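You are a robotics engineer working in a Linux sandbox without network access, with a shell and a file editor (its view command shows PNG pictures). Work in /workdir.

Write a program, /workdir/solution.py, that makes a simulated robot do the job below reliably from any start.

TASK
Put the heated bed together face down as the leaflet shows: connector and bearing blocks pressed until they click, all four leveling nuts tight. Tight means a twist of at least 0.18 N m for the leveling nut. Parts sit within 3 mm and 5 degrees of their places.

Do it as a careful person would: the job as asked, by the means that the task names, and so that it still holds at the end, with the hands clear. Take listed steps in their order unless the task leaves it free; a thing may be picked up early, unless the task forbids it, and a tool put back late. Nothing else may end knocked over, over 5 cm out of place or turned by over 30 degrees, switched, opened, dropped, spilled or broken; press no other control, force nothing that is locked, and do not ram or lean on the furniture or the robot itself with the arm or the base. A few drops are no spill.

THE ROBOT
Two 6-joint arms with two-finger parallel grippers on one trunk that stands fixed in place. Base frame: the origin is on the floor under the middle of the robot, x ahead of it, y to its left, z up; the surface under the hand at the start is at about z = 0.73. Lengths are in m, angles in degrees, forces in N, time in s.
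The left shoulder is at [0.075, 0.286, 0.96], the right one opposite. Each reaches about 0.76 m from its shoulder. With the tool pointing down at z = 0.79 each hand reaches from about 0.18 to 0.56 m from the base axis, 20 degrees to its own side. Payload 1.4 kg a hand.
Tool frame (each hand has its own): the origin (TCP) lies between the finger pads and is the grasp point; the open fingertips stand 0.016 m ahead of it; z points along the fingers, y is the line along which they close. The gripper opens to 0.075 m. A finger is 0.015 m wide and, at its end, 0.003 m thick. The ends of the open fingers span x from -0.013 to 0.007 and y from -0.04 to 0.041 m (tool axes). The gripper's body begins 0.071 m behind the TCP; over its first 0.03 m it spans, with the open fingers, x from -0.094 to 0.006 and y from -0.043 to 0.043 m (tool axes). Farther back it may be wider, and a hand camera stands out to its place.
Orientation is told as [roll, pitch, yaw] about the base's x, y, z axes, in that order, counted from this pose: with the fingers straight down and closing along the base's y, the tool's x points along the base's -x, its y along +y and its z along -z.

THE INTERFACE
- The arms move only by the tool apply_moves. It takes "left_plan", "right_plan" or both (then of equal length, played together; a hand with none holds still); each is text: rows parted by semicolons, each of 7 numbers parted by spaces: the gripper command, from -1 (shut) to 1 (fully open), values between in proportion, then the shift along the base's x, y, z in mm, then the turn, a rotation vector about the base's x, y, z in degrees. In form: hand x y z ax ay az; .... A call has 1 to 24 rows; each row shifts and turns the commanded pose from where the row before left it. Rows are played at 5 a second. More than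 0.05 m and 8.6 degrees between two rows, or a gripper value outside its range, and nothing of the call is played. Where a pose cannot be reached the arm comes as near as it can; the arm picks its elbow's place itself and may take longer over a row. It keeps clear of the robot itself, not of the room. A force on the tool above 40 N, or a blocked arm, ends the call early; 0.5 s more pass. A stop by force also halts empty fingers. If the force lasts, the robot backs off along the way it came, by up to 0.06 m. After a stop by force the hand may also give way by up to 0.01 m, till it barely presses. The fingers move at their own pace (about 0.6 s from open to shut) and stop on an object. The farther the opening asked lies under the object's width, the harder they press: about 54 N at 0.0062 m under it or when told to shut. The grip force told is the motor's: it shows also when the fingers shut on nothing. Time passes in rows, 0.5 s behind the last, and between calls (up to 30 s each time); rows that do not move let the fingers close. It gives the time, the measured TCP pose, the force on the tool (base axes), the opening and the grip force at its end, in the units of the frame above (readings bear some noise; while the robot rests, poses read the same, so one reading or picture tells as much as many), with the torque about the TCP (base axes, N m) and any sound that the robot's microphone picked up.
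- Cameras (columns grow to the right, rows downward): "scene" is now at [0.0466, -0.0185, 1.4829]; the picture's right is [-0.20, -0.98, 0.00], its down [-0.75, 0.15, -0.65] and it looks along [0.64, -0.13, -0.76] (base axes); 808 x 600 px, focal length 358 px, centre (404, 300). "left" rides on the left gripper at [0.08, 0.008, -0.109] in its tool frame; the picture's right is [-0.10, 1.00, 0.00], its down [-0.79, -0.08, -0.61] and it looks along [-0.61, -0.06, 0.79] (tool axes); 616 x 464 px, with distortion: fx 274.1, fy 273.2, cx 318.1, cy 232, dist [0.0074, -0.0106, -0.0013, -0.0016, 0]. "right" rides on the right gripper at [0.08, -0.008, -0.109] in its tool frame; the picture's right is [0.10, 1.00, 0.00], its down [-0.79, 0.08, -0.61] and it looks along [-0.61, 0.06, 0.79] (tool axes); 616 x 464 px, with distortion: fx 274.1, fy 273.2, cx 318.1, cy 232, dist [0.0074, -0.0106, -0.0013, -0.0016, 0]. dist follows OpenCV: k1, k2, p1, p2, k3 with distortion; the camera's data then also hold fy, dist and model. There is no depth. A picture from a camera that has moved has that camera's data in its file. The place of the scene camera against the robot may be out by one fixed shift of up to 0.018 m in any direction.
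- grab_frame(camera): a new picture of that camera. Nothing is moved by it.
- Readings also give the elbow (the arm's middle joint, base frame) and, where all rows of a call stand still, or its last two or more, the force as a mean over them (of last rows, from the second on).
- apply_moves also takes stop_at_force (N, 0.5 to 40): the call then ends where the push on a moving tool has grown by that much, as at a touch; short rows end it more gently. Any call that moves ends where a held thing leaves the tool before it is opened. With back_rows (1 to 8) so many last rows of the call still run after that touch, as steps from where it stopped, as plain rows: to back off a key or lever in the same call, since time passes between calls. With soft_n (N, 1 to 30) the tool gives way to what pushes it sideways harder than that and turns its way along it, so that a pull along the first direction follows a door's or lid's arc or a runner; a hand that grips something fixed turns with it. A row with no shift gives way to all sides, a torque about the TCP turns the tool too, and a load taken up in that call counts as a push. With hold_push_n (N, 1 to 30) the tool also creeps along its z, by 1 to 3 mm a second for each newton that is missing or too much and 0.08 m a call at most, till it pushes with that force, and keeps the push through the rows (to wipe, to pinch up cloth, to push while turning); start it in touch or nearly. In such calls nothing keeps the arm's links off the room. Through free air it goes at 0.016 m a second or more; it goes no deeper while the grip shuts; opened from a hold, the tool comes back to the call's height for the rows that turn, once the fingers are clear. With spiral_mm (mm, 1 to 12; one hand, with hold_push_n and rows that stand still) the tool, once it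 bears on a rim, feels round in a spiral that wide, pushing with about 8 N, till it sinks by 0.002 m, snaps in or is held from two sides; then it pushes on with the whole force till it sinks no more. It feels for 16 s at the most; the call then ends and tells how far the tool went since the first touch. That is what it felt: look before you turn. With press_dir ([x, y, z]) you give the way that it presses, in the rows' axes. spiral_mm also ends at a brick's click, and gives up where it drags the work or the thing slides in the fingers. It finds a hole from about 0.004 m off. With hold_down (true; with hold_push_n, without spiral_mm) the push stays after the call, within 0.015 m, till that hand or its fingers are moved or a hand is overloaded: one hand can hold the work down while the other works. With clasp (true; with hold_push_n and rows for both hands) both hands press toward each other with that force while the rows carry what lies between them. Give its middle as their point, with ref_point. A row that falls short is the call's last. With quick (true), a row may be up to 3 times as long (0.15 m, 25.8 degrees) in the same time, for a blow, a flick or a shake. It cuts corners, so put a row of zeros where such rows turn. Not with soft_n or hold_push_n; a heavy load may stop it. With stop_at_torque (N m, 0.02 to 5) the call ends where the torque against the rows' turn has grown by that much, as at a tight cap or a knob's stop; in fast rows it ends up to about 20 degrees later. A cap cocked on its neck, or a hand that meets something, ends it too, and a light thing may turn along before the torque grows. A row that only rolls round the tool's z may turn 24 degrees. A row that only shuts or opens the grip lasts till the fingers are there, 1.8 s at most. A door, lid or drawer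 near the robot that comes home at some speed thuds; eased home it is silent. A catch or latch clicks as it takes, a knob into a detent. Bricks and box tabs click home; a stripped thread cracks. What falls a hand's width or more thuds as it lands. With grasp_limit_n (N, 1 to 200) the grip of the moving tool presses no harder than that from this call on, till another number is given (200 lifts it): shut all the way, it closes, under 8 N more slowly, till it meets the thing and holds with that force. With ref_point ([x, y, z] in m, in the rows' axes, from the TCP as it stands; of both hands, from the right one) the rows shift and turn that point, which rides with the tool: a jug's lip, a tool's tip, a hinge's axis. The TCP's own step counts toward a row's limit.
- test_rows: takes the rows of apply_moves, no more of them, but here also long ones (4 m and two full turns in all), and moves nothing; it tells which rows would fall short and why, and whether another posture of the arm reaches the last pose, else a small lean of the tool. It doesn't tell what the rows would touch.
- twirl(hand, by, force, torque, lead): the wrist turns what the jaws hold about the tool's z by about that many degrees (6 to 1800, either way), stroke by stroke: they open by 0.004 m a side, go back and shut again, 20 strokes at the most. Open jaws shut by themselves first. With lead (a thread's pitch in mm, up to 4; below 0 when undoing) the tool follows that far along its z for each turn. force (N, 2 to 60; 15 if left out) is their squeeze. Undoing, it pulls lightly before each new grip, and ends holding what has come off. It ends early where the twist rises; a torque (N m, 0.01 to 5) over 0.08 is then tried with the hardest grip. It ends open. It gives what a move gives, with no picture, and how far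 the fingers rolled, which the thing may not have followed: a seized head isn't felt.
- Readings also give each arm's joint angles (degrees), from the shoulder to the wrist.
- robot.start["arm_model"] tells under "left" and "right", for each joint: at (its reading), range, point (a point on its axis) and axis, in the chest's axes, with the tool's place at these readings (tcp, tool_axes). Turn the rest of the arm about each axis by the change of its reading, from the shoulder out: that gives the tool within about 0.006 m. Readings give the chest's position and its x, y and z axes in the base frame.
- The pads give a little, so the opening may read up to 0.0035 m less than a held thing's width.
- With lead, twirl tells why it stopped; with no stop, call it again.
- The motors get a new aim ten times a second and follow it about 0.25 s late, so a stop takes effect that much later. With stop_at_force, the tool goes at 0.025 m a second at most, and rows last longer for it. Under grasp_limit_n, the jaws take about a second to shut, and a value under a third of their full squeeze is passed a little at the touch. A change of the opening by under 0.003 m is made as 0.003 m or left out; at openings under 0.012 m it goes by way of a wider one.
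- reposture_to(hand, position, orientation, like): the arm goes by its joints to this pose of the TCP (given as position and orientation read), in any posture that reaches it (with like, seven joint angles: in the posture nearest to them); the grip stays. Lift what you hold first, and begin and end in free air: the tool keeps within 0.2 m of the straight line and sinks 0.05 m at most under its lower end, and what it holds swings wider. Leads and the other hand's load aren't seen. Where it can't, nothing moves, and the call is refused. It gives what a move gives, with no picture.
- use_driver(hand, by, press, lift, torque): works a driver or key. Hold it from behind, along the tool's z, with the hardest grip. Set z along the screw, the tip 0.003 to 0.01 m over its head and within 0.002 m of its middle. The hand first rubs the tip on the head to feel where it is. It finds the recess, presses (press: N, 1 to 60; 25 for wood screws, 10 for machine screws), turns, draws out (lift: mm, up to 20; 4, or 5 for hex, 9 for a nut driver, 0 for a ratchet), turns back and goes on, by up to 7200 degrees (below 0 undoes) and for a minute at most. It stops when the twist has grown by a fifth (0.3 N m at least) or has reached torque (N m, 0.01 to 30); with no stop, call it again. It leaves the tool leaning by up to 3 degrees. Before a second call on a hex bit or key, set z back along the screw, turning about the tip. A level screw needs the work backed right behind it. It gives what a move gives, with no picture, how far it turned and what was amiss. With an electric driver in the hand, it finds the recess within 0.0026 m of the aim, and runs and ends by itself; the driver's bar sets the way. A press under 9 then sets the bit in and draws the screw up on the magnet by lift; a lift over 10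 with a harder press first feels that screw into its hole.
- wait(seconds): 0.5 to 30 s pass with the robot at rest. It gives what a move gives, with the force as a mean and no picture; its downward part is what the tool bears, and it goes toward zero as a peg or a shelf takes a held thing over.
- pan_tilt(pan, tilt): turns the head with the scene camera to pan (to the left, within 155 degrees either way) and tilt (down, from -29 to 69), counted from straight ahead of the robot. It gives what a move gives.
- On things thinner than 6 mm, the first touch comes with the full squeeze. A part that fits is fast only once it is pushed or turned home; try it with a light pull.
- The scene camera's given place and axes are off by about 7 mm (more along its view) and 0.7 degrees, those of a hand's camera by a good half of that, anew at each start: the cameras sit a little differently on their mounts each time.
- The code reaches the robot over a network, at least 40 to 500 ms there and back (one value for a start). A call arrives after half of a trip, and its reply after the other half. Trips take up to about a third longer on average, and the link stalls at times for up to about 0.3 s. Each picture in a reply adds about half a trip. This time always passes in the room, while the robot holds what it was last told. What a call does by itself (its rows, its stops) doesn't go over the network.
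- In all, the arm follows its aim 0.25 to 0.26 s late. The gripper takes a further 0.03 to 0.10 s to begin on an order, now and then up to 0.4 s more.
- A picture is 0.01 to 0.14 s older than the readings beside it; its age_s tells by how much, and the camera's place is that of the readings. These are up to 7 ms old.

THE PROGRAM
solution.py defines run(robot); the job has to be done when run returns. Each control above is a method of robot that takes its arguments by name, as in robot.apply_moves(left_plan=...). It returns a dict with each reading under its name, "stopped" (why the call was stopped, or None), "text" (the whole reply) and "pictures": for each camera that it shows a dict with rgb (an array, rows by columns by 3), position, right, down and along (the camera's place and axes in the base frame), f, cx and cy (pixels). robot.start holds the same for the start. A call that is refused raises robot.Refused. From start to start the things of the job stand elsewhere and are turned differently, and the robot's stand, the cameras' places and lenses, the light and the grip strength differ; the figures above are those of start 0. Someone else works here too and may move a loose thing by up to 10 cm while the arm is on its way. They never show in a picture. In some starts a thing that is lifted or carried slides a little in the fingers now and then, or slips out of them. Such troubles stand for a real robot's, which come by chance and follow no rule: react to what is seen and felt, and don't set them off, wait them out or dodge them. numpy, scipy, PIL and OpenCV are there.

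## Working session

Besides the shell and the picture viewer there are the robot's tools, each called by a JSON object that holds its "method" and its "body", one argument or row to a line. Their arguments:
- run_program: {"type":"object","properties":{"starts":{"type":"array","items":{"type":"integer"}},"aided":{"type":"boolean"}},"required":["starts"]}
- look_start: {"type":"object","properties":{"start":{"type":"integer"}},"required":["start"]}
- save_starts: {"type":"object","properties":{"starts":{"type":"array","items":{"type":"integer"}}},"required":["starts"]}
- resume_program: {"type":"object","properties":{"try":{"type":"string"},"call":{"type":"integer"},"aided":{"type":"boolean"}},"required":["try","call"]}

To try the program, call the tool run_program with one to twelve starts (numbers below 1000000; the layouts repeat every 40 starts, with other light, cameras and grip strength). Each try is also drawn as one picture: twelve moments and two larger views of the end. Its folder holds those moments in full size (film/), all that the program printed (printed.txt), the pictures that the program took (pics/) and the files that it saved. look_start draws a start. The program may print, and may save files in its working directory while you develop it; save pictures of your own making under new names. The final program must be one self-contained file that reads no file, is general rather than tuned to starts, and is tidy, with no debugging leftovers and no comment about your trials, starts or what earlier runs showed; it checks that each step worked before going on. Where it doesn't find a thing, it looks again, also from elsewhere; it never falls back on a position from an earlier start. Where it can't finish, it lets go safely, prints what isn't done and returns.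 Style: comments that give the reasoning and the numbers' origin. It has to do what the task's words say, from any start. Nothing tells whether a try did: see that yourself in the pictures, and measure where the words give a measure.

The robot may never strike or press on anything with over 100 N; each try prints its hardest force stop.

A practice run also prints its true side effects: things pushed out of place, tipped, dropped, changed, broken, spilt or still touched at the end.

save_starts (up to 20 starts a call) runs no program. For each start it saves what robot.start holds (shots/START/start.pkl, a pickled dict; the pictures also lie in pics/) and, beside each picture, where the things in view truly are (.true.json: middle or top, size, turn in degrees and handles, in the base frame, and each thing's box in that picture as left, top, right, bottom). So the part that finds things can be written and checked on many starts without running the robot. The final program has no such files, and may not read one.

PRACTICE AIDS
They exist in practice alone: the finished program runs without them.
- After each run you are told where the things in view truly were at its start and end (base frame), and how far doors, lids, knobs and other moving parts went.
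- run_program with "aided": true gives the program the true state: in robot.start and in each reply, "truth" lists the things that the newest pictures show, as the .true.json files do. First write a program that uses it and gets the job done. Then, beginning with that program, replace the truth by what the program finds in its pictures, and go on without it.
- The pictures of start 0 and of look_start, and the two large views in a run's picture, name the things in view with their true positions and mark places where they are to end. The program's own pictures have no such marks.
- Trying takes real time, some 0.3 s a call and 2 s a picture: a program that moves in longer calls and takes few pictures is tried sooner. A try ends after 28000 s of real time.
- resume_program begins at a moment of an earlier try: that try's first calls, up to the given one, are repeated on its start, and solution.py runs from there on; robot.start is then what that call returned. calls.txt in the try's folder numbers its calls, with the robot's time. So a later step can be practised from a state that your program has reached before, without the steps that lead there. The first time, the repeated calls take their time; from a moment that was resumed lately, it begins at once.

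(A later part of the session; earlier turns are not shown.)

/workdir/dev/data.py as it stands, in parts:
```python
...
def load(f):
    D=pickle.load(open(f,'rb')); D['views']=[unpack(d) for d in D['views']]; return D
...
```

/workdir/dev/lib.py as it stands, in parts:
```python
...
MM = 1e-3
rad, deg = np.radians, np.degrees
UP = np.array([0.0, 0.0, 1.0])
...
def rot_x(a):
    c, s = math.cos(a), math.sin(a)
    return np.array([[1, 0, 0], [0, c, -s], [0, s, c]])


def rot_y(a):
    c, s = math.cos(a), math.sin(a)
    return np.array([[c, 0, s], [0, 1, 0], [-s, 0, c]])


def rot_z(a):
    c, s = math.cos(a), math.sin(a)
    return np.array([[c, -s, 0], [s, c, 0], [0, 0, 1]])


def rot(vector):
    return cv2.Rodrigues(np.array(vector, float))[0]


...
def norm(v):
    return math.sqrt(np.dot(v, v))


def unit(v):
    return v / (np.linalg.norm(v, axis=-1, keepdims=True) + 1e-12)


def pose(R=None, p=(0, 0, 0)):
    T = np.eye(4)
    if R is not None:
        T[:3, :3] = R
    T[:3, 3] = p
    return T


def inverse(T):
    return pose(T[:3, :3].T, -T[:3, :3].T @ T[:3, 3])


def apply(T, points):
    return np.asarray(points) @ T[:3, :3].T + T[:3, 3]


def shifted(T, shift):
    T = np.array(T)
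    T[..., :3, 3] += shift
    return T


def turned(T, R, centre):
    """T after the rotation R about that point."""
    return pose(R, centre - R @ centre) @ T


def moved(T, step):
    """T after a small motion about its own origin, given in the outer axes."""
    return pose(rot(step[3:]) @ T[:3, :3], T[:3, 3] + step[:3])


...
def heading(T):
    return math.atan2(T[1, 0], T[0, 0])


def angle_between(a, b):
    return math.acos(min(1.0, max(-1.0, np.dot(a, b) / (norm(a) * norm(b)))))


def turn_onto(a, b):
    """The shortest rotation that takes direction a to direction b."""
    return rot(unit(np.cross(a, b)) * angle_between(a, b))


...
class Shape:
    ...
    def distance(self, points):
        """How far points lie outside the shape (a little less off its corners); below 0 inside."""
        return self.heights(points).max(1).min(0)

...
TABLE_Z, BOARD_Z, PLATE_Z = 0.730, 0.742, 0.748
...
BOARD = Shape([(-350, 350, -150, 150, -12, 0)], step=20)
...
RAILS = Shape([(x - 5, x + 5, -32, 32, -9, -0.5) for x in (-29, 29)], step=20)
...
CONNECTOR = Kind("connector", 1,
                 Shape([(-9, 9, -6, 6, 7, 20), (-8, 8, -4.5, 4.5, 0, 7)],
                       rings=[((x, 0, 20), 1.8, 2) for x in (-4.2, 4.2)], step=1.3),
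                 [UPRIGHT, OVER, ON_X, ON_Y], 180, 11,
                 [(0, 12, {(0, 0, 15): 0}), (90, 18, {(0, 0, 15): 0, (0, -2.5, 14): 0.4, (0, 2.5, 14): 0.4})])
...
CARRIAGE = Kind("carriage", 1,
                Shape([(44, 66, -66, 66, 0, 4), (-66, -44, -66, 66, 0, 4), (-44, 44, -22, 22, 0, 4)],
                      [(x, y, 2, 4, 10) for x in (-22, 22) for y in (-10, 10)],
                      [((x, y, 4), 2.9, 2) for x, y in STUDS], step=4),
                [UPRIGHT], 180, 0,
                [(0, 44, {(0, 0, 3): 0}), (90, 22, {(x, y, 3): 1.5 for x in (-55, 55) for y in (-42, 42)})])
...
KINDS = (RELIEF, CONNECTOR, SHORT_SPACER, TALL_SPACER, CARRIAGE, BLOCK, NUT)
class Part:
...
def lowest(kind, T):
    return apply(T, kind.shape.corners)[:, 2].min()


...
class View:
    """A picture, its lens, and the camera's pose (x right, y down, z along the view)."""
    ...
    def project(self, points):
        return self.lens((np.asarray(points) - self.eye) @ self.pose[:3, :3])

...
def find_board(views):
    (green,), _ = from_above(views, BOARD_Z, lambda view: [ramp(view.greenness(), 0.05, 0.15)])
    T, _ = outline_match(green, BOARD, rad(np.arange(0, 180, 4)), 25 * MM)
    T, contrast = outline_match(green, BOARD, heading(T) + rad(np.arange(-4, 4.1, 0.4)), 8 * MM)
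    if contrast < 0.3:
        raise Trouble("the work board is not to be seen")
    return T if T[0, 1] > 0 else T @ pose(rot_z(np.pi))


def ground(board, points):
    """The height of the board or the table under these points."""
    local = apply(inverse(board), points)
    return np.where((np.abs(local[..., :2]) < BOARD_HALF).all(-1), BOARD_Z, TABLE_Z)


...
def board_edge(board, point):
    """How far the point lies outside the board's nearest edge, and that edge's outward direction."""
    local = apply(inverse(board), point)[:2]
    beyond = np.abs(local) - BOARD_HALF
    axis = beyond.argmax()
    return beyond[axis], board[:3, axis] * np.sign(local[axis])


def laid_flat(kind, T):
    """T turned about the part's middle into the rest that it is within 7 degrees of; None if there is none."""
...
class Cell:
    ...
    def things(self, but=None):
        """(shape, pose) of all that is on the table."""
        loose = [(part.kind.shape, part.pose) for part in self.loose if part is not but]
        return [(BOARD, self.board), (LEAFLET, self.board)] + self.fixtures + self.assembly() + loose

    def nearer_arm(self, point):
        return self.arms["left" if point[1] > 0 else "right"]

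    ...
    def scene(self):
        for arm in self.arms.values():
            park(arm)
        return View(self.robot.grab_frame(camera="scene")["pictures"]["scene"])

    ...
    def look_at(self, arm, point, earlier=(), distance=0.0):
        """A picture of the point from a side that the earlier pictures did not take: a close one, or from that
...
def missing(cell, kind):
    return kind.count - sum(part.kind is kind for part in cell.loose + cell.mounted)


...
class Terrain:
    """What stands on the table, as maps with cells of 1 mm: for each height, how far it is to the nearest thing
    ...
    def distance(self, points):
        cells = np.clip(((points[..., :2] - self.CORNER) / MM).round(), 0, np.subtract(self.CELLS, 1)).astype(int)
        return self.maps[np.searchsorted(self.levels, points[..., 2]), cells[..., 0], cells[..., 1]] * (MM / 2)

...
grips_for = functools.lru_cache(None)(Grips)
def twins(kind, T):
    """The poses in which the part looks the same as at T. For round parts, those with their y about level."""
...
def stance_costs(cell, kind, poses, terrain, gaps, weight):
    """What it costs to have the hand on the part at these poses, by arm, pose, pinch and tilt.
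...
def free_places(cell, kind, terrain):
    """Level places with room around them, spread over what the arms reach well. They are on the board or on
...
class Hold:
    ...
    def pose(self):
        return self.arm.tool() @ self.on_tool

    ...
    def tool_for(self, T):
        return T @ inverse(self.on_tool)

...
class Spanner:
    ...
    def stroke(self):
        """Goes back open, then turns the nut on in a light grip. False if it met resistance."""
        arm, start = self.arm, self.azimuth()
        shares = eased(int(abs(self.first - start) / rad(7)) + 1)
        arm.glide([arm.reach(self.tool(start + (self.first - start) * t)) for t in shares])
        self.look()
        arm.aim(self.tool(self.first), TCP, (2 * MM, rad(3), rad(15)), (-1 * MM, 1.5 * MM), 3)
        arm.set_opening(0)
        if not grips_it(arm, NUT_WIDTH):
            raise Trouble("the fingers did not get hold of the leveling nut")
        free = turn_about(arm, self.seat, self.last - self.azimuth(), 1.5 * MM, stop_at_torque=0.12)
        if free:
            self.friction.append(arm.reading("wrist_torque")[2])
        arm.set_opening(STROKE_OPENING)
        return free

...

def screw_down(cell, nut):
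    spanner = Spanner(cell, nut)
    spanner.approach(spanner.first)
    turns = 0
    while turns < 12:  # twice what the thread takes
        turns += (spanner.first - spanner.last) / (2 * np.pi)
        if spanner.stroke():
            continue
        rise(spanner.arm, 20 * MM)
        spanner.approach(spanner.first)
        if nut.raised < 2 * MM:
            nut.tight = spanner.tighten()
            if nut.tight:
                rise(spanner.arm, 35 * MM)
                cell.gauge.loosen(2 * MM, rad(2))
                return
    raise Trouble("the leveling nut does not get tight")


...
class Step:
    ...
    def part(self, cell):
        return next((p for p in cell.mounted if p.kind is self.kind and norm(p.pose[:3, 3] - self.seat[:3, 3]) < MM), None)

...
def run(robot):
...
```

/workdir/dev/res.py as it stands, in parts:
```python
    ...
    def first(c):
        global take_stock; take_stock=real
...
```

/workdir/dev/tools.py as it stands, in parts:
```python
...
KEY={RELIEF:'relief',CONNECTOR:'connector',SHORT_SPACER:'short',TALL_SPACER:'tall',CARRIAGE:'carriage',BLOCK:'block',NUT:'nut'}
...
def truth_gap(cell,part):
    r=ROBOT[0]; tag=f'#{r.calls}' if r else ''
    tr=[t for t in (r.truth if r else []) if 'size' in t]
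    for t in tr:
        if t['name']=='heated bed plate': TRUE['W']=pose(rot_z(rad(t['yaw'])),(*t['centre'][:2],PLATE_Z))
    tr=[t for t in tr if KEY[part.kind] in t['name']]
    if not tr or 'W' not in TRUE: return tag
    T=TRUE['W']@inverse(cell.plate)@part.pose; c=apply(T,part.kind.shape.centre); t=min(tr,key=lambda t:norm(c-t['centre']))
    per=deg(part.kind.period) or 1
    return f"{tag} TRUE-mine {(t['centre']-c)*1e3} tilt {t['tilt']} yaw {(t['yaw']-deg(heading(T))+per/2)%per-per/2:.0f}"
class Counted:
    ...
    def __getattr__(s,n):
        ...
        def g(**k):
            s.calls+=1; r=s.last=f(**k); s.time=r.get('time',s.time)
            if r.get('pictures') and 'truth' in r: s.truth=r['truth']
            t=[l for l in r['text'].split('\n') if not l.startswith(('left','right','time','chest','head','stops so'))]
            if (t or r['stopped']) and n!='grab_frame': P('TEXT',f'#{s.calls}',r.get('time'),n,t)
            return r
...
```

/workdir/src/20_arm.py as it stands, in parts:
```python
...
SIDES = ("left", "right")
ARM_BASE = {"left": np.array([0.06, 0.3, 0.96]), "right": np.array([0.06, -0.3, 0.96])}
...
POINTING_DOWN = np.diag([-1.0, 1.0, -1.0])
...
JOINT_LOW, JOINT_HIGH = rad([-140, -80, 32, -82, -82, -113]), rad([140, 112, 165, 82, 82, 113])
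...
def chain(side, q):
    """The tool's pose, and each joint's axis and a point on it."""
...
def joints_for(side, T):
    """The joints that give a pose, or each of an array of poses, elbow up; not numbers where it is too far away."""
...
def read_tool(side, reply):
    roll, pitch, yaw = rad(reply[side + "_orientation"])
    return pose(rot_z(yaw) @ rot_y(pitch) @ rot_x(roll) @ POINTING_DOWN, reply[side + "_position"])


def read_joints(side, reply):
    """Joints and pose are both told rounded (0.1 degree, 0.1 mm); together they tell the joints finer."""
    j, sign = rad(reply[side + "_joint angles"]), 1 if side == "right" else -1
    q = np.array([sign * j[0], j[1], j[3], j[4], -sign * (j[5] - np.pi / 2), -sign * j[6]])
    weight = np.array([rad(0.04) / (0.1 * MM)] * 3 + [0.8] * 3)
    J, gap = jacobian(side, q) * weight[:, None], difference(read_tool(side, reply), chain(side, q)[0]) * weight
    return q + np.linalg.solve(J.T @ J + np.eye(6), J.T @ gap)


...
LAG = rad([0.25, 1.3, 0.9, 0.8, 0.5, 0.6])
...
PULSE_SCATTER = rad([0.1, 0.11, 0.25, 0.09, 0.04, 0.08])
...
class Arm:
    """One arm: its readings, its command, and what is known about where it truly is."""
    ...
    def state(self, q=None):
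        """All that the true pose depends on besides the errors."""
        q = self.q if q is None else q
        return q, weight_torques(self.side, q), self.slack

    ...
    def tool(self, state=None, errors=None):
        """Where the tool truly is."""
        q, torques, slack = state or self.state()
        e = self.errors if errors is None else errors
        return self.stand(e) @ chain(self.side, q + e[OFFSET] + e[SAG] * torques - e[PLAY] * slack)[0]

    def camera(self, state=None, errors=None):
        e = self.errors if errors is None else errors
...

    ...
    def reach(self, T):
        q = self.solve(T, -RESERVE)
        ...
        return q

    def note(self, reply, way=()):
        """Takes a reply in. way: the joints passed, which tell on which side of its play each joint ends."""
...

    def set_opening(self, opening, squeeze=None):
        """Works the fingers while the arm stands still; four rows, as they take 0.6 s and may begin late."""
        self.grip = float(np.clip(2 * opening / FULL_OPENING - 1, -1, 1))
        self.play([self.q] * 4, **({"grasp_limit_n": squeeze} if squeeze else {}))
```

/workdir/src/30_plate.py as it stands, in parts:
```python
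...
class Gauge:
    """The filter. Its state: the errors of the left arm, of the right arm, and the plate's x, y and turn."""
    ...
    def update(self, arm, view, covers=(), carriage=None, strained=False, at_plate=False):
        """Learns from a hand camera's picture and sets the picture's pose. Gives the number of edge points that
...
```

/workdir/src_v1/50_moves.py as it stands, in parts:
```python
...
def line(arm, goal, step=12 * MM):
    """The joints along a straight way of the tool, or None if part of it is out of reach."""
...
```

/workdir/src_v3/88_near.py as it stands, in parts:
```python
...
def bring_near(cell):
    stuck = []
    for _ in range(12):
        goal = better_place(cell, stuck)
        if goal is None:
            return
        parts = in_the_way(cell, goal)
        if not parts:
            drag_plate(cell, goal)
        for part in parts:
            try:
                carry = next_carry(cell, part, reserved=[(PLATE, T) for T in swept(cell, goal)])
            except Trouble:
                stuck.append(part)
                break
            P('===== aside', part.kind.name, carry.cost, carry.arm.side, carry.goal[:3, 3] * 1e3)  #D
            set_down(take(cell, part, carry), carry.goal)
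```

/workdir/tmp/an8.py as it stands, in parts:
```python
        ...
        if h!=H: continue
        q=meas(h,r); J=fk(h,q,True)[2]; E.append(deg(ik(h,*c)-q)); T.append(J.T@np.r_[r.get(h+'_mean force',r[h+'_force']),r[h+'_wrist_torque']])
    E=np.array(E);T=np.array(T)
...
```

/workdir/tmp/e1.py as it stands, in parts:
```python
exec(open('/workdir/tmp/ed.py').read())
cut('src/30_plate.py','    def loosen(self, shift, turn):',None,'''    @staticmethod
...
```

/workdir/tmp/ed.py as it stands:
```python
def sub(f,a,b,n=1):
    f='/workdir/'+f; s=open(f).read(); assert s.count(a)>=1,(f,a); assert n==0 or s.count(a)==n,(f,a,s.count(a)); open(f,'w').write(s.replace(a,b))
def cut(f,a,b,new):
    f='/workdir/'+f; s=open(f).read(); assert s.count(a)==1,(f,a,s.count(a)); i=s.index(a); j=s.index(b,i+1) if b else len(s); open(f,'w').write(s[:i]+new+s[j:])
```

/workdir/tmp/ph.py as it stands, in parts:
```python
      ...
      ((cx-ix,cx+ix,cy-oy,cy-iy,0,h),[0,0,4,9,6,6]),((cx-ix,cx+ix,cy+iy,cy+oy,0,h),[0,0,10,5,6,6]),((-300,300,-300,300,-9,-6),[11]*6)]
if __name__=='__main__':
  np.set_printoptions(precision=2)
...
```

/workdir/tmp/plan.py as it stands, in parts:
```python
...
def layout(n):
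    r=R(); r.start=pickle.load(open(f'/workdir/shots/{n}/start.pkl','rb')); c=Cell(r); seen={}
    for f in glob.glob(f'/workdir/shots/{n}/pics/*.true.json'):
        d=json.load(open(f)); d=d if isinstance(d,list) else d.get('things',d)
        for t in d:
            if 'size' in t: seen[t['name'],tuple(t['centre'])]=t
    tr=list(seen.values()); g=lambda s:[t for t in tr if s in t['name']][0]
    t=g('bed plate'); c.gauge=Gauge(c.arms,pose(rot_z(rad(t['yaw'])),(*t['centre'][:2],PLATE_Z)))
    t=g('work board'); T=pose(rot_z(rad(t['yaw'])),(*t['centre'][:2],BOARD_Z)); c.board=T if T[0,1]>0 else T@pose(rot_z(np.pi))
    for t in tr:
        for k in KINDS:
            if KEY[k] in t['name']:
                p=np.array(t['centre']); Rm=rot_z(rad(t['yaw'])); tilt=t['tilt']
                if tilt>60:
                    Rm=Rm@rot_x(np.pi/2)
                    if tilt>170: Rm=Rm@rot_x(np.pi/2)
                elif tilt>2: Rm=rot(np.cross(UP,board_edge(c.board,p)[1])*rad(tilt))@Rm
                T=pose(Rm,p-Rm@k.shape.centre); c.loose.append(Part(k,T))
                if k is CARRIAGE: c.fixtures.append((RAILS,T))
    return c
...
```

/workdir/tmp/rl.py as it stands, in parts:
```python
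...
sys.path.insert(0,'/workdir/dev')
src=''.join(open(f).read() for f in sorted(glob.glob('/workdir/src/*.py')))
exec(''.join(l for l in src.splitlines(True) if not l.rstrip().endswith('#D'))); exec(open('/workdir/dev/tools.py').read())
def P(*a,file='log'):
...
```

```bash
cd /workdir; cat > tmp/mock.py <<'E'
"""dry run of the whole job with perfect perception: finds python errors, reach failures, collisions, time"""
import sys,time,json,glob,pickle,traceback,os
src=''.join(open(f).read() for f in sorted(glob.glob('/workdir/src/*.py')))
exec(src); exec(open('/workdir/dev/tools.py').read())
VERB=os.environ.get('V'); OUT=[]
def P(*a,file='log'):
    if file!='log': return
    if VERB: print(*[round(float(x),2) if isinstance(x,(float,np.floating)) else x for x in a],flush=True)
    if a[0]=='=====': OUT.append(f"{KEY[[k for k in KINDS if k.name==a[2]][0]][:4]}{'' if a[3] else '~'}{a[6][0]}{a[5]:.0f}")
    if a[0]=='===== aside': OUT.append('aside')
    if a[0]=='drag': OUT.append('DRAG')
    if a[0]=='  spanner': OUT.append(f'[{a[1][0]}{a[4]:.0f}/{a[6]-a[7]:.0f}]')
    if a[0]=='TROUBLE': OUT.append(f'\n   TROUBLE({a[1]}; {a[3]})')
def shot(*a,**k): pass
def checkpoint(c,n): pass
def truth_gap(*a): return ''
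class Refused(Exception): pass
rng=np.random.default_rng(0)
class Mock:
    Refused=Refused
    def __init__(s,n):
        s.start=pickle.load(open(f'/workdir/shots/{n}/start.pkl','rb')); s.time=0; s.calls=0; s.pics=0; s.width=0; s.sound=''; s.turn=0; s.tz=.07; s.cell=None; s.key=None
        s.q={d:read_joints(d,s.start) for d in SIDES}; s.cmd={d:read_tool(d,s.start) for d in SIDES}; s.open={d:.075 for d in SIDES}
    def reply(s,stopped=None):
        s.calls+=1; r={'time':round(s.time,1),'stopped':stopped,'text':'heard: '+s.sound}; s.sound=''
        for d in SIDES:
            q=s.q[d]; T=chain(d,q)[0]; R=T[:3,:3]@POINTING_DOWN; g=1 if d=='right' else -1
            r.update({d+'_position':T[:3,3].tolist(),d+'_orientation':deg([math.atan2(R[2,1],R[2,2]),-math.asin(R[2,0]),heading(R)]),d+'_opening':s.open[d],
              d+'_joint angles':deg([g*q[0],q[1],0,q[2],q[3],np.pi/2-g*q[4],-g*q[5]]),d+'_force':[0,0,0],d+'_wrist_torque':[0,0,s.tz],d+'_grip_force':0})
        return r
    def follow(s,d):
        q=joints_for(d,s.cmd[d]); q[5]=s.q[d][5]+(q[5]-s.q[d][5]+np.pi)%(2*np.pi)-np.pi
        if not np.isfinite(q).all() or (q<JOINT_LOW-rad([5,5,14,6,6,6])).any() or (q>JOINT_HIGH+rad(6)).any():
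            OUT.append(f'\n   LIMIT({deg(q).round()} {[f.name for f in traceback.extract_stack()][-7:-3]})'); return
        e=q-s.q[d]; s.q[d]=s.q[d]+np.sign(e)*np.maximum(np.abs(e)-LAG,0)
    def apply_moves(s,**k):
        d='left' if 'left_plan' in k else 'right'; rows=np.array([[float(v) for v in r.split()] for r in k[d+'_plan'].split(';')]); assert len(rows)<=24
        Ts=[]; stopped=None; names=[f.name for f in traceback.extract_stack()]
        for r in rows:
            assert norm(r[1:4])<=50 and norm(r[4:])<=8.6 and abs(r[0])<=1,r
            s.cmd[d]=moved(s.cmd[d],np.r_[r[1:4]*MM,rad(r[4:])]); q0=s.q[d][5]; s.follow(d); s.time+=.2; s.open[d]=max((r[0]+1)/2*.075,s.width-.0015 if r[0]<-.99 else 0)
            Ts.append(s.cell.arms[d].tool(s.cell.arms[d].state(s.q[d])))
            if 'stop_at_torque' in k:
                s.turn+=abs(q0-s.q[d][5])/2/np.pi
                if s.turn>6: stopped='torque'; s.cmd[d]=chain(d,s.q[d])[0]; break
        s.tz=s.tz+.03 if 'tighten' in names and len(rows)==2 else .07
        if 'press' in names: s.sound='snap'
        s.time+=.8
        if 'travel' in names and s.cell.board is not None:
            c=s.cell; things=c.things(); key=[(id(a),b.tobytes()) for a,b in things]
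            if key!=s.key: s.key=key; s.terr=Terrain(things)
            room=s.terr.room(Ts,s.open[d]); 
            if c.hold: room=np.minimum(room,[s.terr.distance(apply(T@c.hold.on_tool,c.hold.kind.shape.corners)).min()-1e-3 for T in Ts])
            if room[2:].size and room[2:].min()<0: OUT.append(f'\n   HIT({room.min()*1e3:.0f} row {room.argmin()}/{len(room)} at {Ts[room.argmin()][:3,3]*1e3} {names[-7:-4]})')
        return s.reply(stopped)
    def reposture_to(s,hand,position,orientation):
        r,p,y=rad(orientation); s.cmd[hand]=pose(rot_z(y)@rot_y(p)@rot_x(r)@POINTING_DOWN,position); s.follow(hand); s.time+=2.5; return s.reply()
def pulse(s,step):
    r=s.robot; r.q[s.side]=r.q[s.side]+step+(step!=0)*rng.normal(size=6)*PULSE_SCATTER*.7; r.cmd[s.side]=s.command=chain(s.side,s.q)[0]; r.time+=1.4; s.note(r.reply()); return True
Arm.pulse=pulse
def look(c,arm,held=(),**k):
    v=View(c.robot.start['pictures'][arm.side]); v.pose,v.tool,v.on_plate=arm.camera(),arm.tool(),100; c.robot.pics+=1; c.robot.calls+=1; c.robot.time+=1; return v
Cell.look=look
class Sight:
    def __init__(s,view,kind,b=()): s.view=view; s.kind=kind
    def score(s,T): return .8
def refine(sights,T,doubt,**k):
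    if 'screw_down' in [f.name for f in traceback.extract_stack()]: T=T.copy(); T[2,3]=PLATE_Z+.022+max(6-ROBOT[0].turn,0)*.0008
    return T,.8
def likely_poses(sights,turns,point,reach,count): return [pose(turns[0],point-turns[0]@sights[0].kind.shape.centre)]
_take,_drag,_screw,_set=take,drag_plate,screw_down,set_down
def take(c,p,k): c.robot.width=k.width; return _take(c,p,k)
def drag_plate(c,g): c.robot.width=.006; return _drag(c,g)
def screw_down(c,n): c.robot.width=.038; c.robot.turn=0; return _screw(c,n)
def set_down(h,g): ROBOT[0].last=h; return _set(h,g)
def examine(c,kind,point,thorough=False):
    v=[c.look_at(c.nearer_arm(point),point)]; c.look_at(c.nearer_arm(point),point,v)
    T=c.robot.last.part.pose; F=laid_flat(kind,T)
    if F is None:
        rest=max(kind.rests,key=lambda r:(T[:3,:3]@r[2])[2]); up=T[:3,:3]@rest[2]
        if not kind.period and abs(T[2,2])<.6: up=unit(UP-T[:3,2]*T[2,2])
        F=turned(T,turn_onto(up,UP),apply(T,kind.shape.centre))
    p=Part(kind,F); p.pose=shifted(F,(ground(c.board,p.centre)-lowest(kind,F))*UP); c.loose.append(p); return p
def survey(c,attempts=2):
    for p in c.loose:
        v=[c.look_at(c.nearer_arm(p.centre),p.centre)]; c.look_at(c.nearer_arm(p.centre),p.centre,v)
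    c.doubtful=[]
def calibrate(c):
    n=c.robot.n; seen={}; c.robot.cell=c
    for f in glob.glob(f'/workdir/shots/{n}/pics/*.true.json'):
        d=json.load(open(f)); d=d if isinstance(d,list) else d.get('things',d)
        for t in d:
            if 'size' in t: seen[t['name'],tuple(t['centre'])]=t
    tr=list(seen.values()); g=lambda s:[t for t in tr if s in t['name']][0]
    t=g('bed plate'); c.gauge=Gauge(c.arms,pose(rot_z(rad(t['yaw'])),(*t['centre'][:2],PLATE_Z)))
    t=g('work board'); T=pose(rot_z(rad(t['yaw'])),(*t['centre'][:2],BOARD_Z)); c.board=T if T[0,1]>0 else T@pose(rot_z(np.pi))
    for t in tr:
        for k in KINDS:
            if KEY[k] in t['name']:
                p=np.array(t['centre']); Rm=rot_z(rad(t['yaw'])); tilt=t['tilt']
                if tilt>60:
                    Rm=Rm@rot_x(np.pi/2)
                    if tilt>170: Rm=Rm@rot_x(np.pi/2)
                elif tilt>2: Rm=rot(np.cross(UP,board_edge(c.board,p)[1])*rad(tilt))@Rm
                T=pose(Rm,p-Rm@k.shape.centre); c.loose.append(Part(k,T))
                if k is CARRIAGE: c.fixtures.append((RAILS,T))
    for k in KINDS:   # what the start pictures do not show
        while missing(c,k)>0:
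            pl=free_places(c,k,Terrain(c.things()))[-1]; c.loose.append(Part(k,pose(p=pl))); OUT.append('(+'+KEY[k]+')')
    for a in c.arms.values(): a.calibrated=True
    c.robot.time+=100
Cell.calibrate=calibrate
if __name__=='__main__':
  for n in map(int,sys.argv[1:]):
    r=ROBOT[0]=Mock(n); r.n=n; OUT.clear(); t0=time.process_time()
    try: run(r)
    except Exception: traceback.print_exc()
    print(n,' '.join(OUT),f'| {r.time:.0f}s calls {r.calls} pics {r.pics} cpu {time.process_time()-t0:.0f}',flush=True)
E
timeout 400 python3 -u tmp/mock.py 39 2>&1 | tail -30
```

```text
Stopped, because the connector does not go in.
Not done: 1 x connector, 1 x short spacer, 3 x tall spacer, 1 x carriage, 2 x bearing block, 4 x leveling nut
39 aside DRAG relil3 conn~l8 connr2 
   TROUBLE(the connector does not go in; assemble do mount put_on fit_connector) connr2 
   TROUBLE(the connector does not go in; assemble do mount put_on fit_connector) connr3 
   TROUBLE(the connector does not go in; assemble do mount put_on fit_connector) connr3 
   TROUBLE(the connector does not go in; assemble do mount put_on fit_connector) connr4 
   TROUBLE(the connector does not go in; assemble do mount put_on fit_connector) connr4 
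   TROUBLE(the connector does not go in; assemble do mount put_on fit_connector) connr3 
   TROUBLE(the connector does not go in; assemble do mount put_on fit_connector) | 2792s calls 1290 pics 552 cpu 32
```

```bash
cd /workdir; python3 - <<'E'
exec(open('/workdir/tmp/ed.py').read())
sub('tmp/mock.py','Arm.pulse=pulse\n','''Arm.pulse=pulse
_wob=Arm.wobble
def wobble(s,*a):
    _wob(s,*a); h=s.robot.cell.hold
    if h.kind is CONNECTOR:
        T=h.pose.copy(); T[:3,3]=apply(h.cell.plate,(.005,.06,.003)); s.robot.q[s.side]=s.reach(h.tool_for(T)); s.note(s.robot.reply()); s.robot.cmd[s.side]=s.command=chain(s.side,s.q)[0]
Arm.wobble=wobble
''')
E
timeout 500 python3 -u tmp/mock.py 39 8 21 2>&1 | tail -40
```

```text
The heated bed is together.
39 aside DRAG relil3 conn~l8 connr2 shorl2 tallr1 talll1 talll1 carrl1 blocr1 blocr1 nutl1 [l17/160] nutl3 
   HIT(-2 row 0/24 at [440.8  50.7 767.1] ['take', 'take', 'hover_over']) [r12/180] nutr1 [r17/180] nutr1 [l17/180] | 2154s calls 960 pics 220 cpu 29
The heated bed is together.
8 DRAG relil2 conn~l11 conn~l7 connl2 shorl1 tallr1 talll1 talll1 carrl1 blocr1 blocr1 nutr2 [l12/180] nutr1 [r12/180] nutr1 [r12/180] nutr2 [l12/180] | 2216s calls 1009 pics 242 cpu 28
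The heated bed is together.
21 DRAG relil2 conn~r8 connr2 shorl1 talll1 talll1 talll2 carrl1 blocr1 blocr1 nutr1 [r12/180] nutr2 [l17/180] nutr2 [l17/170] nutr2 [r17/170] | 2078s calls 937 pics 223 cpu 24
```

```bash
cd /workdir; export OMP_NUM_THREADS=1 OPENBLAS_NUM_THREADS=1; (timeout 570 python3 -u tmp/mock.py $(seq 0 19) > tmp/mockA.txt 2>&1 &) ; timeout 570 python3 -u tmp/mock.py $(seq 20 39) > tmp/mockB.txt 2>&1; cat tmp/mockA.txt tmp/mockB.txt | grep -v "^The heated" | cut -c1-260
```

```text
0 aside DRAG relir2 conn~r9 connr2 shorl4 tallr2 tallr3 tall~l7 tallr1 carrl5 blocr2 blocr2 nutr2 [r17/180] nutr3 [r17/170] nutr1 [r17/180] nutr2 [r17/180] | 2288s calls 1060 pics 254 cpu 37
Stopped, because the strain relief does not go on.
Not done: 1 x strain relief, 1 x connector, 1 x short spacer, 3 x tall spacer, 1 x carriage, 2 x bearing block, 4 x leveling nut
1 DRAG relir3 
   TROUBLE(the strain relief does not go on; assemble do mount put_on fit_relief start_on) relir3 
   TROUBLE(the strain relief does not go on; assemble do mount put_on fit_relief start_on) relir4 
   TROUBLE(the strain relief does not go on; assemble do mount put_on fit_relief start_on) relir4 
   TROUBLE(the strain relief does not go on; assemble do mount put_on fit_relief start_on) relir5 
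   TROUBLE(the strain relief does not go on; assemble do mount put_on fit_relief start_on) relir4 
   TROUBLE(the strain relief does not go on; assemble do mount put_on fit_relief start_on) relir4 
   TROUBLE(the strain relief does not go on; assemble do mount put_on fit_relief start_on) | 2686s calls 1330 pics 515 cpu 26
2 aside DRAG relir4 
   TROUBLE(the strain relief does not go on; assemble do mount put_on fit_relief start_on) relir5 conn~r8 connr2 shorr3 tallr1 tallr2 tallr1 carrr5 blocr2 blocr1 nutr1 [r12/180] nutr1 [r17/170] nutr4 [r17/170] nutr1 [r17/160] 
   HIT(-2 row 0/20 at [ 504.7 -224.1  771.6] ['<module>', 'run', 'park']) | 2531s calls 1188 pics 307 cpu 32
3 aside DRAG relil2 conn~l8 connl2 shorl2 talll1 tall~l7 talll1 tall~l8 talll1 carrl3 blocl2 blocr2 nutl1 [l12/180] nutl2 [l17/150] nutr1 
   HIT(-2 row 0/23 at [462.5  68.1 765.5] ['take', 'use', 'park']) [l12/180] nutr2 [l17/180] | 2285s calls 1044 pics 252 cpu 31
4 aside DRAG relil5 conn~r9 connr2 shorl1 talll1 talll1 tall~l7 tallr1 carrl1 blocl1 blocr1 nutl2 [l17/180] nutr1 [r12/180] nutr1 [r12/180] nutr1 [l12/180] | 2176s calls 965 pics 223 cpu 29
Stopped, because the tall spacer cannot be got into a grip that suits its place.
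Not done: 1 x tall spacer, 1 x carriage, 2 x bearing block, 4 x leveling nut
5 DRAG reli~l5 relir2 conn~l11 conn~r8 connr2 shorl2 tallr1 tallr1 nut~l4 nut~l3 nut~l3 nut~l3 nut~l3 nut~l3 
   TROUBLE(the tall spacer cannot be got into a grip that suits its place; assemble do mount) nut~l3 nut~l3 nut~l3 nut~l3 nut~l3 nut~l3 
   TROUBLE(the tall spacer cannot be got into a grip that suits its place; assemble do mount) nut~l3 nut~l3 nut~l3 nut~l3 nut~l3 nut~l3 
   TROUBLE(the tall spacer cannot be got into a grip that suits its place; assemble do mount) nut~l3 nut~l3 nut~l3 nut~l3 nut~l3 nut~l3 
   TROUBLE(the tall spacer cannot be got into a grip that suits its place; assemble do mount) nut~l3 nut~l3 nut~l3 nut~l3 nut~l3 nut~l3 
   TROUBLE(the tall spacer cannot be got into a grip that suits its place; assemble do mount) nut~l3 nut~l3 nut~l3 nut~l3 nut~l3 nut~l3 
   TROUBLE(the tall spacer cannot be got into a grip that suits its place; assemble do mount) nut~l3 nut~l3 nut~l3 nut~l3 nut~l3 nut~l3 
   TROUBLE(the tall spacer cannot be got into a grip that suits its place; assemble do mount) | 3114s calls 1521 pics 509 cpu 162
6 aside aside DRAG relil3 conn~l11 conn~l8 connl2 shorl2 talll1 talll1 tall~l8 talll2 carrl3 blocr1 blocr1 nutr2 [r17/170] nutl1 [l12/180] nutr2 [l17/140] nutr1 [r17/140] | 2206s calls 981 pics 236 cpu 39
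7 aside DRAG relil2 conn~l8 connl2 shorl2 talll1 tallr1 talll2 carrl1 blocr1 blocr1 nutl1 [l17/180] nutl2 [l17/170] nutr1 [r17/170] nutr1 [r12/180] | 2172s calls 974 pics 229 cpu 27
8 DRAG relil2 conn~l11 conn~l7 connl2 shorl1 tallr1 talll1 talll1 carrl1 blocr1 blocr1 nutr2 [l12/180] nutr1 [r12/180] nutr1 [r12/180] nutr2 [l12/180] | 2241s calls 1026 pics 248 cpu 26
20 aside aside DRAG reli~l5 relil3 conn~l8 connl2 shorl1 talll1 talll1 talll1 carrl1 blocl1 blocr2 nutr1 [l12/180] nutr2 [l17/180] nutr3 [l12/180] nutr2 [l17/170] 
   HIT(-1 row 0/21 at [447.9  75.  770.8] ['<module>', 'run', 'park']) | 2323s calls 1065 pics 262 cpu 37
21 DRAG relil2 conn~r8 connr2 shorl1 talll1 talll1 talll2 carrl1 blocr1 blocr1 nutr1 [r12/180] nutr2 [l17/180] nutr2 [l17/170] nutr2 [r17/170] | 2080s calls 939 pics 223 cpu 23
22 aside DRAG relil2 conn~l8 connl2 shorl1 talll1 tall~l10 tall~l7 talll1 tall~l10 tall~l7 talll1 carrl1 blocl1 blocr2 nutl1 [l17/160] nutr1 [l12/180] nutl2 [l17/170] nutr3 [l12/180] | 2346s calls 1061 pics 252 cpu 39
23 aside aside DRAG relil3 conn~r8 connr2 shorl4 tallr1 tallr1 talll4 carrl4 blocr1 blocr1 nutr1 [r12/180] nutr1 [r17/170] nutr1 [r17/160] nutr1 [r12/180] | 2127s calls 943 pics 213 cpu 28
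Stopped, because the tall spacer cannot be got into a grip that suits its place.
Not done: 1 x tall spacer, 1 x carriage, 2 x bearing block, 4 x leveling nut
24 
   HIT(-1 row 5/17 at [ 439.2 -371.6  935.4] ['assemble', 'survey', 'look_at']) reli~l5 relir2 conn~r12 connr2 shorl2 tallr2 
   HIT(-6 row 6/22 at [ 471.3 -359.2  920.3] ['take', 'take', 'hover_over']) talll1 bloc~r2 bloc~r2 bloc~r2 bloc~r2 bloc~r2 bloc~r2 
   TROUBLE(the tall spacer cannot be got into a grip that suits its place; assemble do mount) 
   HIT(-9 row 9/17 at [ 491.  -336.7  829.2] ['take_stock', 'survey', 'look_at']) bloc~r2 bloc~r2 bloc~r2 bloc~r2 bloc~r2 bloc~r2 
   TROUBLE(the tall spacer cannot be got into a grip that suits its place; assemble do mount) 
   HIT(-9 row 9/17 at [ 491.  -336.7  829.2] ['take_stock', 'survey', 'look_at']) bloc~r2 bloc~r2 bloc~r2 bloc~r2 bloc~r2 bloc~r2 
   TROUBLE(the tall spacer cannot be got into a grip that suits its place; assemble do mount) 
   HIT(-9 row 9/17 at [ 491.  -336.7  829.2] ['take_stock', 'survey', 'look_at']) bloc~r2 bloc~r2 bloc~r2 bloc~r2 bloc~r2 bloc~r2 
   TROUBLE(the tall spacer cannot be got into a grip that suits its place; assemble do mount) 
   HIT(-9 row 9/17 at [ 491.  -336.7  829.2] ['take_stock', 'survey', 'look_at']) bloc~r2 bloc~r2 bloc~r2 bloc~r2 bloc~r2 bloc~r2 
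   TROUBLE(the tall spacer cannot be got into a grip that suits its place; assemble do mount) 
   HIT(-9 row 9/17 at [ 491.  -336.7  829.2] ['take_stock', 'survey', 'look_at']) bloc~r2 bloc~r2 bloc~r2 bloc~r2 bloc~r2 bloc~r2 
   TROUBLE(the tall spacer cannot be got into a grip that suits its place; assemble do mount) 
   HIT(-9 row 9/17 at [ 491.  -336.7  829.2] ['take_stock', 'survey', 'look_at']) bloc~r2 bloc~r2 bloc~r2 bloc~r2 bloc~r2 bloc~r2 
   TROUBLE(the tall spacer cannot be got into a grip that suits its place; assemble do mount) | 2830s calls 1400 pics 476 cpu 168
Stopped, because no grip brings the leveling nut to its place.
Not done: 1 x leveling nut
25 aside aside DRAG relil2 conn~l8 connl2 shorl1 talll1 talll1 talll1 carrl3 blocl1 blocr3 nutl1 [l17/170] nutl3 [l17/170] nutr2 
   HIT(-1 row 0/21 at [466.7 101.5 771.3] ['take', 'use', 'park']) [l12/180] 
   TROUBLE(no grip brings the leveling nut to its place; assemble do mount choose_carry) 
   TROUBLE(no grip brings the leveling nut to its place; assemble do mount choose_carry) 
   TROUBLE(no grip brings the leveling nut to its place; assemble do mount choose_carry) 
   TROUBLE(no grip brings the leveling nut to its place; assemble do mount choose_carry) 
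   TROUBLE(no grip brings the leveling nut to its place; assemble do mount choose_carry) 
   TROUBLE(no grip brings the leveling nut to its place; assemble do mount choose_carry) 
   TROUBLE(no grip brings the leveling nut to its place; assemble do mount choose_carry) | 2095s calls 969 pics 259 cpu 46
26 aside aside aside aside DRAG reli~l6 relir3 
   TROUBLE(the strain relief does not go on; assemble do mount put_on fit_relief start_on) relir3 
   TROUBLE(the strain relief does not go on; assemble do mount put_on fit_relief start_on) relir4 
   TROUBLE(the strain relief does not go on; assemble do mount put_on fit_relief start_on) relir4 
   TROUBLE(the strain relief does not go on; assemble do mount put_on fit_relief start_on) relir4 conn~l8 connr2 shor~l4 shorr1 talll3 talll3 tall~l3 tallr1 carrl4 blocr1 bloc~r7 blocr1 nutr1 [r12/180] nutr1 [r12/180] nutr1 [r17/150] nutr1 [r17/170] | 3990s ca
```

```bash
cd /workdir; cat > tmp/t41.py <<'E'
import sys; sys.argv=sys.argv[:1]
exec(open('/workdir/tmp/plan.py').read().split("if __name__")[0])
for n in range(40):
    c=layout(n); terr=Terrain(c.things()); 
    for p in c.loose:
        k=p.kind; g=grips_for(k); takes=stance_costs(c,k,twins(k,p.pose),terr,(4,7,11),0.4); first=takes.min(1)+g.cost
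        if first.min()>3.2 or np.isfinite(first).sum()<12:
            alone=stance_costs(c,k,twins(k,p.pose),Terrain([(BOARD,c.board),(p.kind.shape,p.pose)]),(4,7,11),0.4).min(1)+g.cost
            print(n,KEY[k],p.centre*1e3,'tilt',round(deg(angle_between(p.pose[:3,2],UP))),'edge',round(board_edge(c.board,p.centre)[0]*1e3),'r',round(min(norm((p.centre-b)[:2]) for b in ARM_BASE.values())*1e3),'best',round(float(first.min()),1),'n',np.isfinite(first).sum(),'alone',round(float(alone.min()),1),np.isfinite(alone).sum(),flush=True)
E
timeout 550 python3 -u tmp/t41.py; python3 - <<'E'
import json,glob
for n in (0,24,9):
  for f in glob.glob(f'/workdir/shots/{n}/pics/*scene.true.json'):
    d=json.load(open(f)); d=d if isinstance(d,list) else d.get('things',d)
    for t in d:
        if not any(s in t['name'] for s in ('nut','spacer','block','connector','relief')): print(n,{k:v for k,v in t.items() if k!='box'})
E
```

```text
0 nut [ 679. -312.  748.] tilt 0 edge -11 r 619 best 1.7 n 8 alone 1.7 8
2 nut [651. -65. 748.] tilt 0 edge -39 r 636 best 1.9 n 7 alone 1.8 8
5 tall [279. -19. 739.] tilt 0 edge 11 r 356 best inf n 0 alone inf 0
11 nut [ 670. -289.  748.] tilt 0 edge -22 r 610 best 1.7 n 11 alone 1.7 11
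12 block [670. -71. 754.] tilt 0 edge -20 r 652 best 2.9 n 2 alone 2.9 2
0 {'name': 'heated bed plate', 'centre': [0.598, -0.11, 0.76], 'size': [0.15, 0.15, 0.037], 'yaw': -6.0, 'tilt': 0, 'foot_top_z': [0.742, 0.779]}
0 {'name': 'bed carriage', 'centre': [0.602, 0.115, 0.756], 'size': [0.132, 0.132, 0.01], 'yaw': -90.0, 'tilt': 0, 'foot_top_z': [0.751, 0.761]}
0 {'name': 'green work board', 'centre': [0.54, -0.1, 0.74], 'size': [0.7, 0.3, 0.021], 'yaw': -90.0, 'tilt': 0, 'foot_top_z': [0.73, 0.751]}
24 {'name': 'heated bed plate', 'centre': [0.397, -0.06, 0.76], 'size': [0.15, 0.15, 0.037], 'yaw': -124.0, 'tilt': 0, 'foot_top_z': [0.742, 0.779]}
24 {'name': 'bed carriage', 'centre': [0.684, -0.026, 0.756], 'size': [0.132, 0.132, 0.01], 'yaw': -135.0, 'tilt': 0, 'foot_top_z': [0.751, 0.761]}
24 {'name': 'green work board', 'centre': [0.488, -0.134, 0.74], 'size': [0.7, 0.3, 0.021], 'yaw': -135.0, 'tilt': 0, 'foot_top_z': [0.73, 0.751]}
24 {'name': 'heated bed leaflet', 'centre': [0.68, -0.358, 0.863], 'size': [0.42, 0.193, 0.265], 'yaw': -137.0, 'tilt': 0, 'foot_top_z': [0.73, 0.995]}
9 {'name': 'heated bed plate', 'centre': [0.659, -0.107, 0.76], 'size': [0.15, 0.15, 0.037], 'yaw': -100.0, 'tilt': 0, 'foot_top_z': [0.742, 0.779]}
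9 {'name': 'bed carriage', 'centre': [0.656, 0.108, 0.756], 'size': [0.132, 0.132, 0.01], 'yaw': -91.0, 'tilt': 0, 'foot_top_z': [0.751, 0.761]}
9 {'name': 'orange cloth', 'centre': [0.578, 0.416, 0.748], 'corners': [[0.485, 0.337, 0.744], [0.676, 0.373, 0.757], [0.684, 0.439, 0.731], [0.473, 0.446, 0.752]], 'top_z': 0.783, 'own_corners': [[0.684, 0.439, 0.731], [0.577, 0.445, 0.731], [0.512, 0.346, 0.744], [0.62, 0.471, 0.732]], 'lies_open': 0.25}
9 {'name': 'hex key', 'centre': [0.54, 0.72, 0.862], 'size': [0.095, 0.036, 0.005], 'yaw': -90.0, 'tilt': 0, 'foot_top_z': [0.86, 0.865], 'handles': [[0.525, 0.729, 0.862]]}
9 {'name': 'green work board', 'centre': [0.589, -0.106, 0.74], 'size': [0.7, 0.3, 0.021], 'yaw': -91.0, 'tilt': 0, 'foot_top_z': [0.73, 0.751]}Traceback (most recent call last):
  File "/workdir/tmp/t41.py", line 4, in <module>
    c=layout(n); terr=Terrain(c.things());
  File "<string>", line 15, in layout
  File "<string>", line 13, in <lambda>
IndexError: list index out of range
```

```bash
cd /workdir; cat > tmp/t42.py <<'E'
import sys,json,glob; sys.path.insert(0,'/workdir/dev')
from lib import *
np.set_printoptions(precision=0,suppress=True,linewidth=200)
for n in range(40):
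  seen={}
  for f in glob.glob(f'/workdir/shots/{n}/pics/*.true.json'):
    d=json.load(open(f)); d=d if isinstance(d,list) else d.get('things',d)
    for t in d: seen[t['name']]=t
  b=seen.get('green work board'); l=seen.get('heated bed leaflet')
  if not b: print(n,'no board',list(seen)); continue
  T=pose(rot_z(rad(b['yaw'])),(*b['centre'][:2],BOARD_Z)); T=T if T[0,1]>0 else T@pose(rot_z(np.pi))
  if l: print(n,apply(inverse(T),l['centre'])*1e3,l['size'],l['yaw']-b['yaw'],'board',b['centre'],b['yaw'])
  if n==24:
    f='/workdir/shots/24/pics/000_scene.png'; p=json.load(open(f[:-4]+'.json')); p['rgb']=cv2.imread(f); v=View(p); im=p['rgb'].copy()
    L=pose(rot_z(rad(l['yaw'])),l['centre'])
    for y,z,c in [(-.0965,-.1325,(0,0,255)),(.0965,.1325,(255,0,0)),(0.02,.1325,(0,255,0)),(-.04,.1325,(0,255,255))]:
        a,b=v.project(apply(L,[(-.21,y,z),(.21,y,z)])).astype(int); cv2.line(im,tuple(a),tuple(b),c,1)
    cv2.imwrite('/workdir/tmp/m.jpg',im)
E
python3 -u tmp/t42.py; sed -i 's/    c=layout(n); terr=Terrain(c.things()); /    try: c=layout(n)\n    except IndexError: continue\n    terr=Terrain(c.things())/; s/range(40)/range(13,40)/' tmp/t41.py; timeout 500 python3 -u tmp/t41.py
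```

```text
15 no board ['heated bed plate', 'strain relief', 'tall bed spacer', 'short bed spacer', 'bed carriage', 'heater connector', 'linear bearing block', 'leveling nut', 'orange cloth', 'hex key']
24 [ 23. 294. 121.] [0.42, 0.193, 0.265] -2.0 board [0.488, -0.134, 0.74] -135.0
19 tall [332. 321. 739.] tilt 0 edge 8 r 273 best inf n 0 alone inf 0
19 tall [329. 138. 738.] tilt 90 edge 11 r 314 best 2.3 n 8 alone 2.3 8
19 connector [ 325. -226.  736.] tilt 90 edge 15 r 275 best 5.4 n 2 alone 5.4 2
24 relief [570.  44. 748.] tilt 0 edge -82 r 571 best 2.1 n 9 alone 2.1 9
24 tall [731.  66. 751.] tilt 0 edge -37 r 711 best inf n 0 alone inf 0
24 carriage [684. -26. 756.] tilt 0 edge -88 r 682 best 3.2 n 6 alone 2.8 12
24 connector [573. -40. 748.] tilt 90 edge -144 r 575 best 1.9 n 6 alone 1.8 10
25 nut [ 644. -170.  748.] tilt 0 edge -46 r 598 best 1.7 n 11 alone 1.7 11
25 nut [676.  49. 748.] tilt 0 edge -14 r 665 best 2.7 n 1 alone 2.0 2
28 short [206. 263. 736.] tilt 0 edge 84 r 151 best inf n 0 alone inf 0
29 short [627. 372. 748.] tilt 0 edge -28 r 572 best 1.9 n 2 alone 1.9 4
29 nut [ 625. -100.  748.] tilt 0 edge -65 r 599 best 1.7 n 11 alone 1.7 11
30 relief [281. 241. 744.] tilt 33 edge 9 r 229 best inf n 0 alone inf 0
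31 tall [332. 436. 739.] tilt 0 edge 8 r 304 best 2.9 n 11 alone 2.9 11
34 nut [620. -46. 748.] tilt 0 edge -20 r 615 best 1.7 n 10 alone 1.7 13
```

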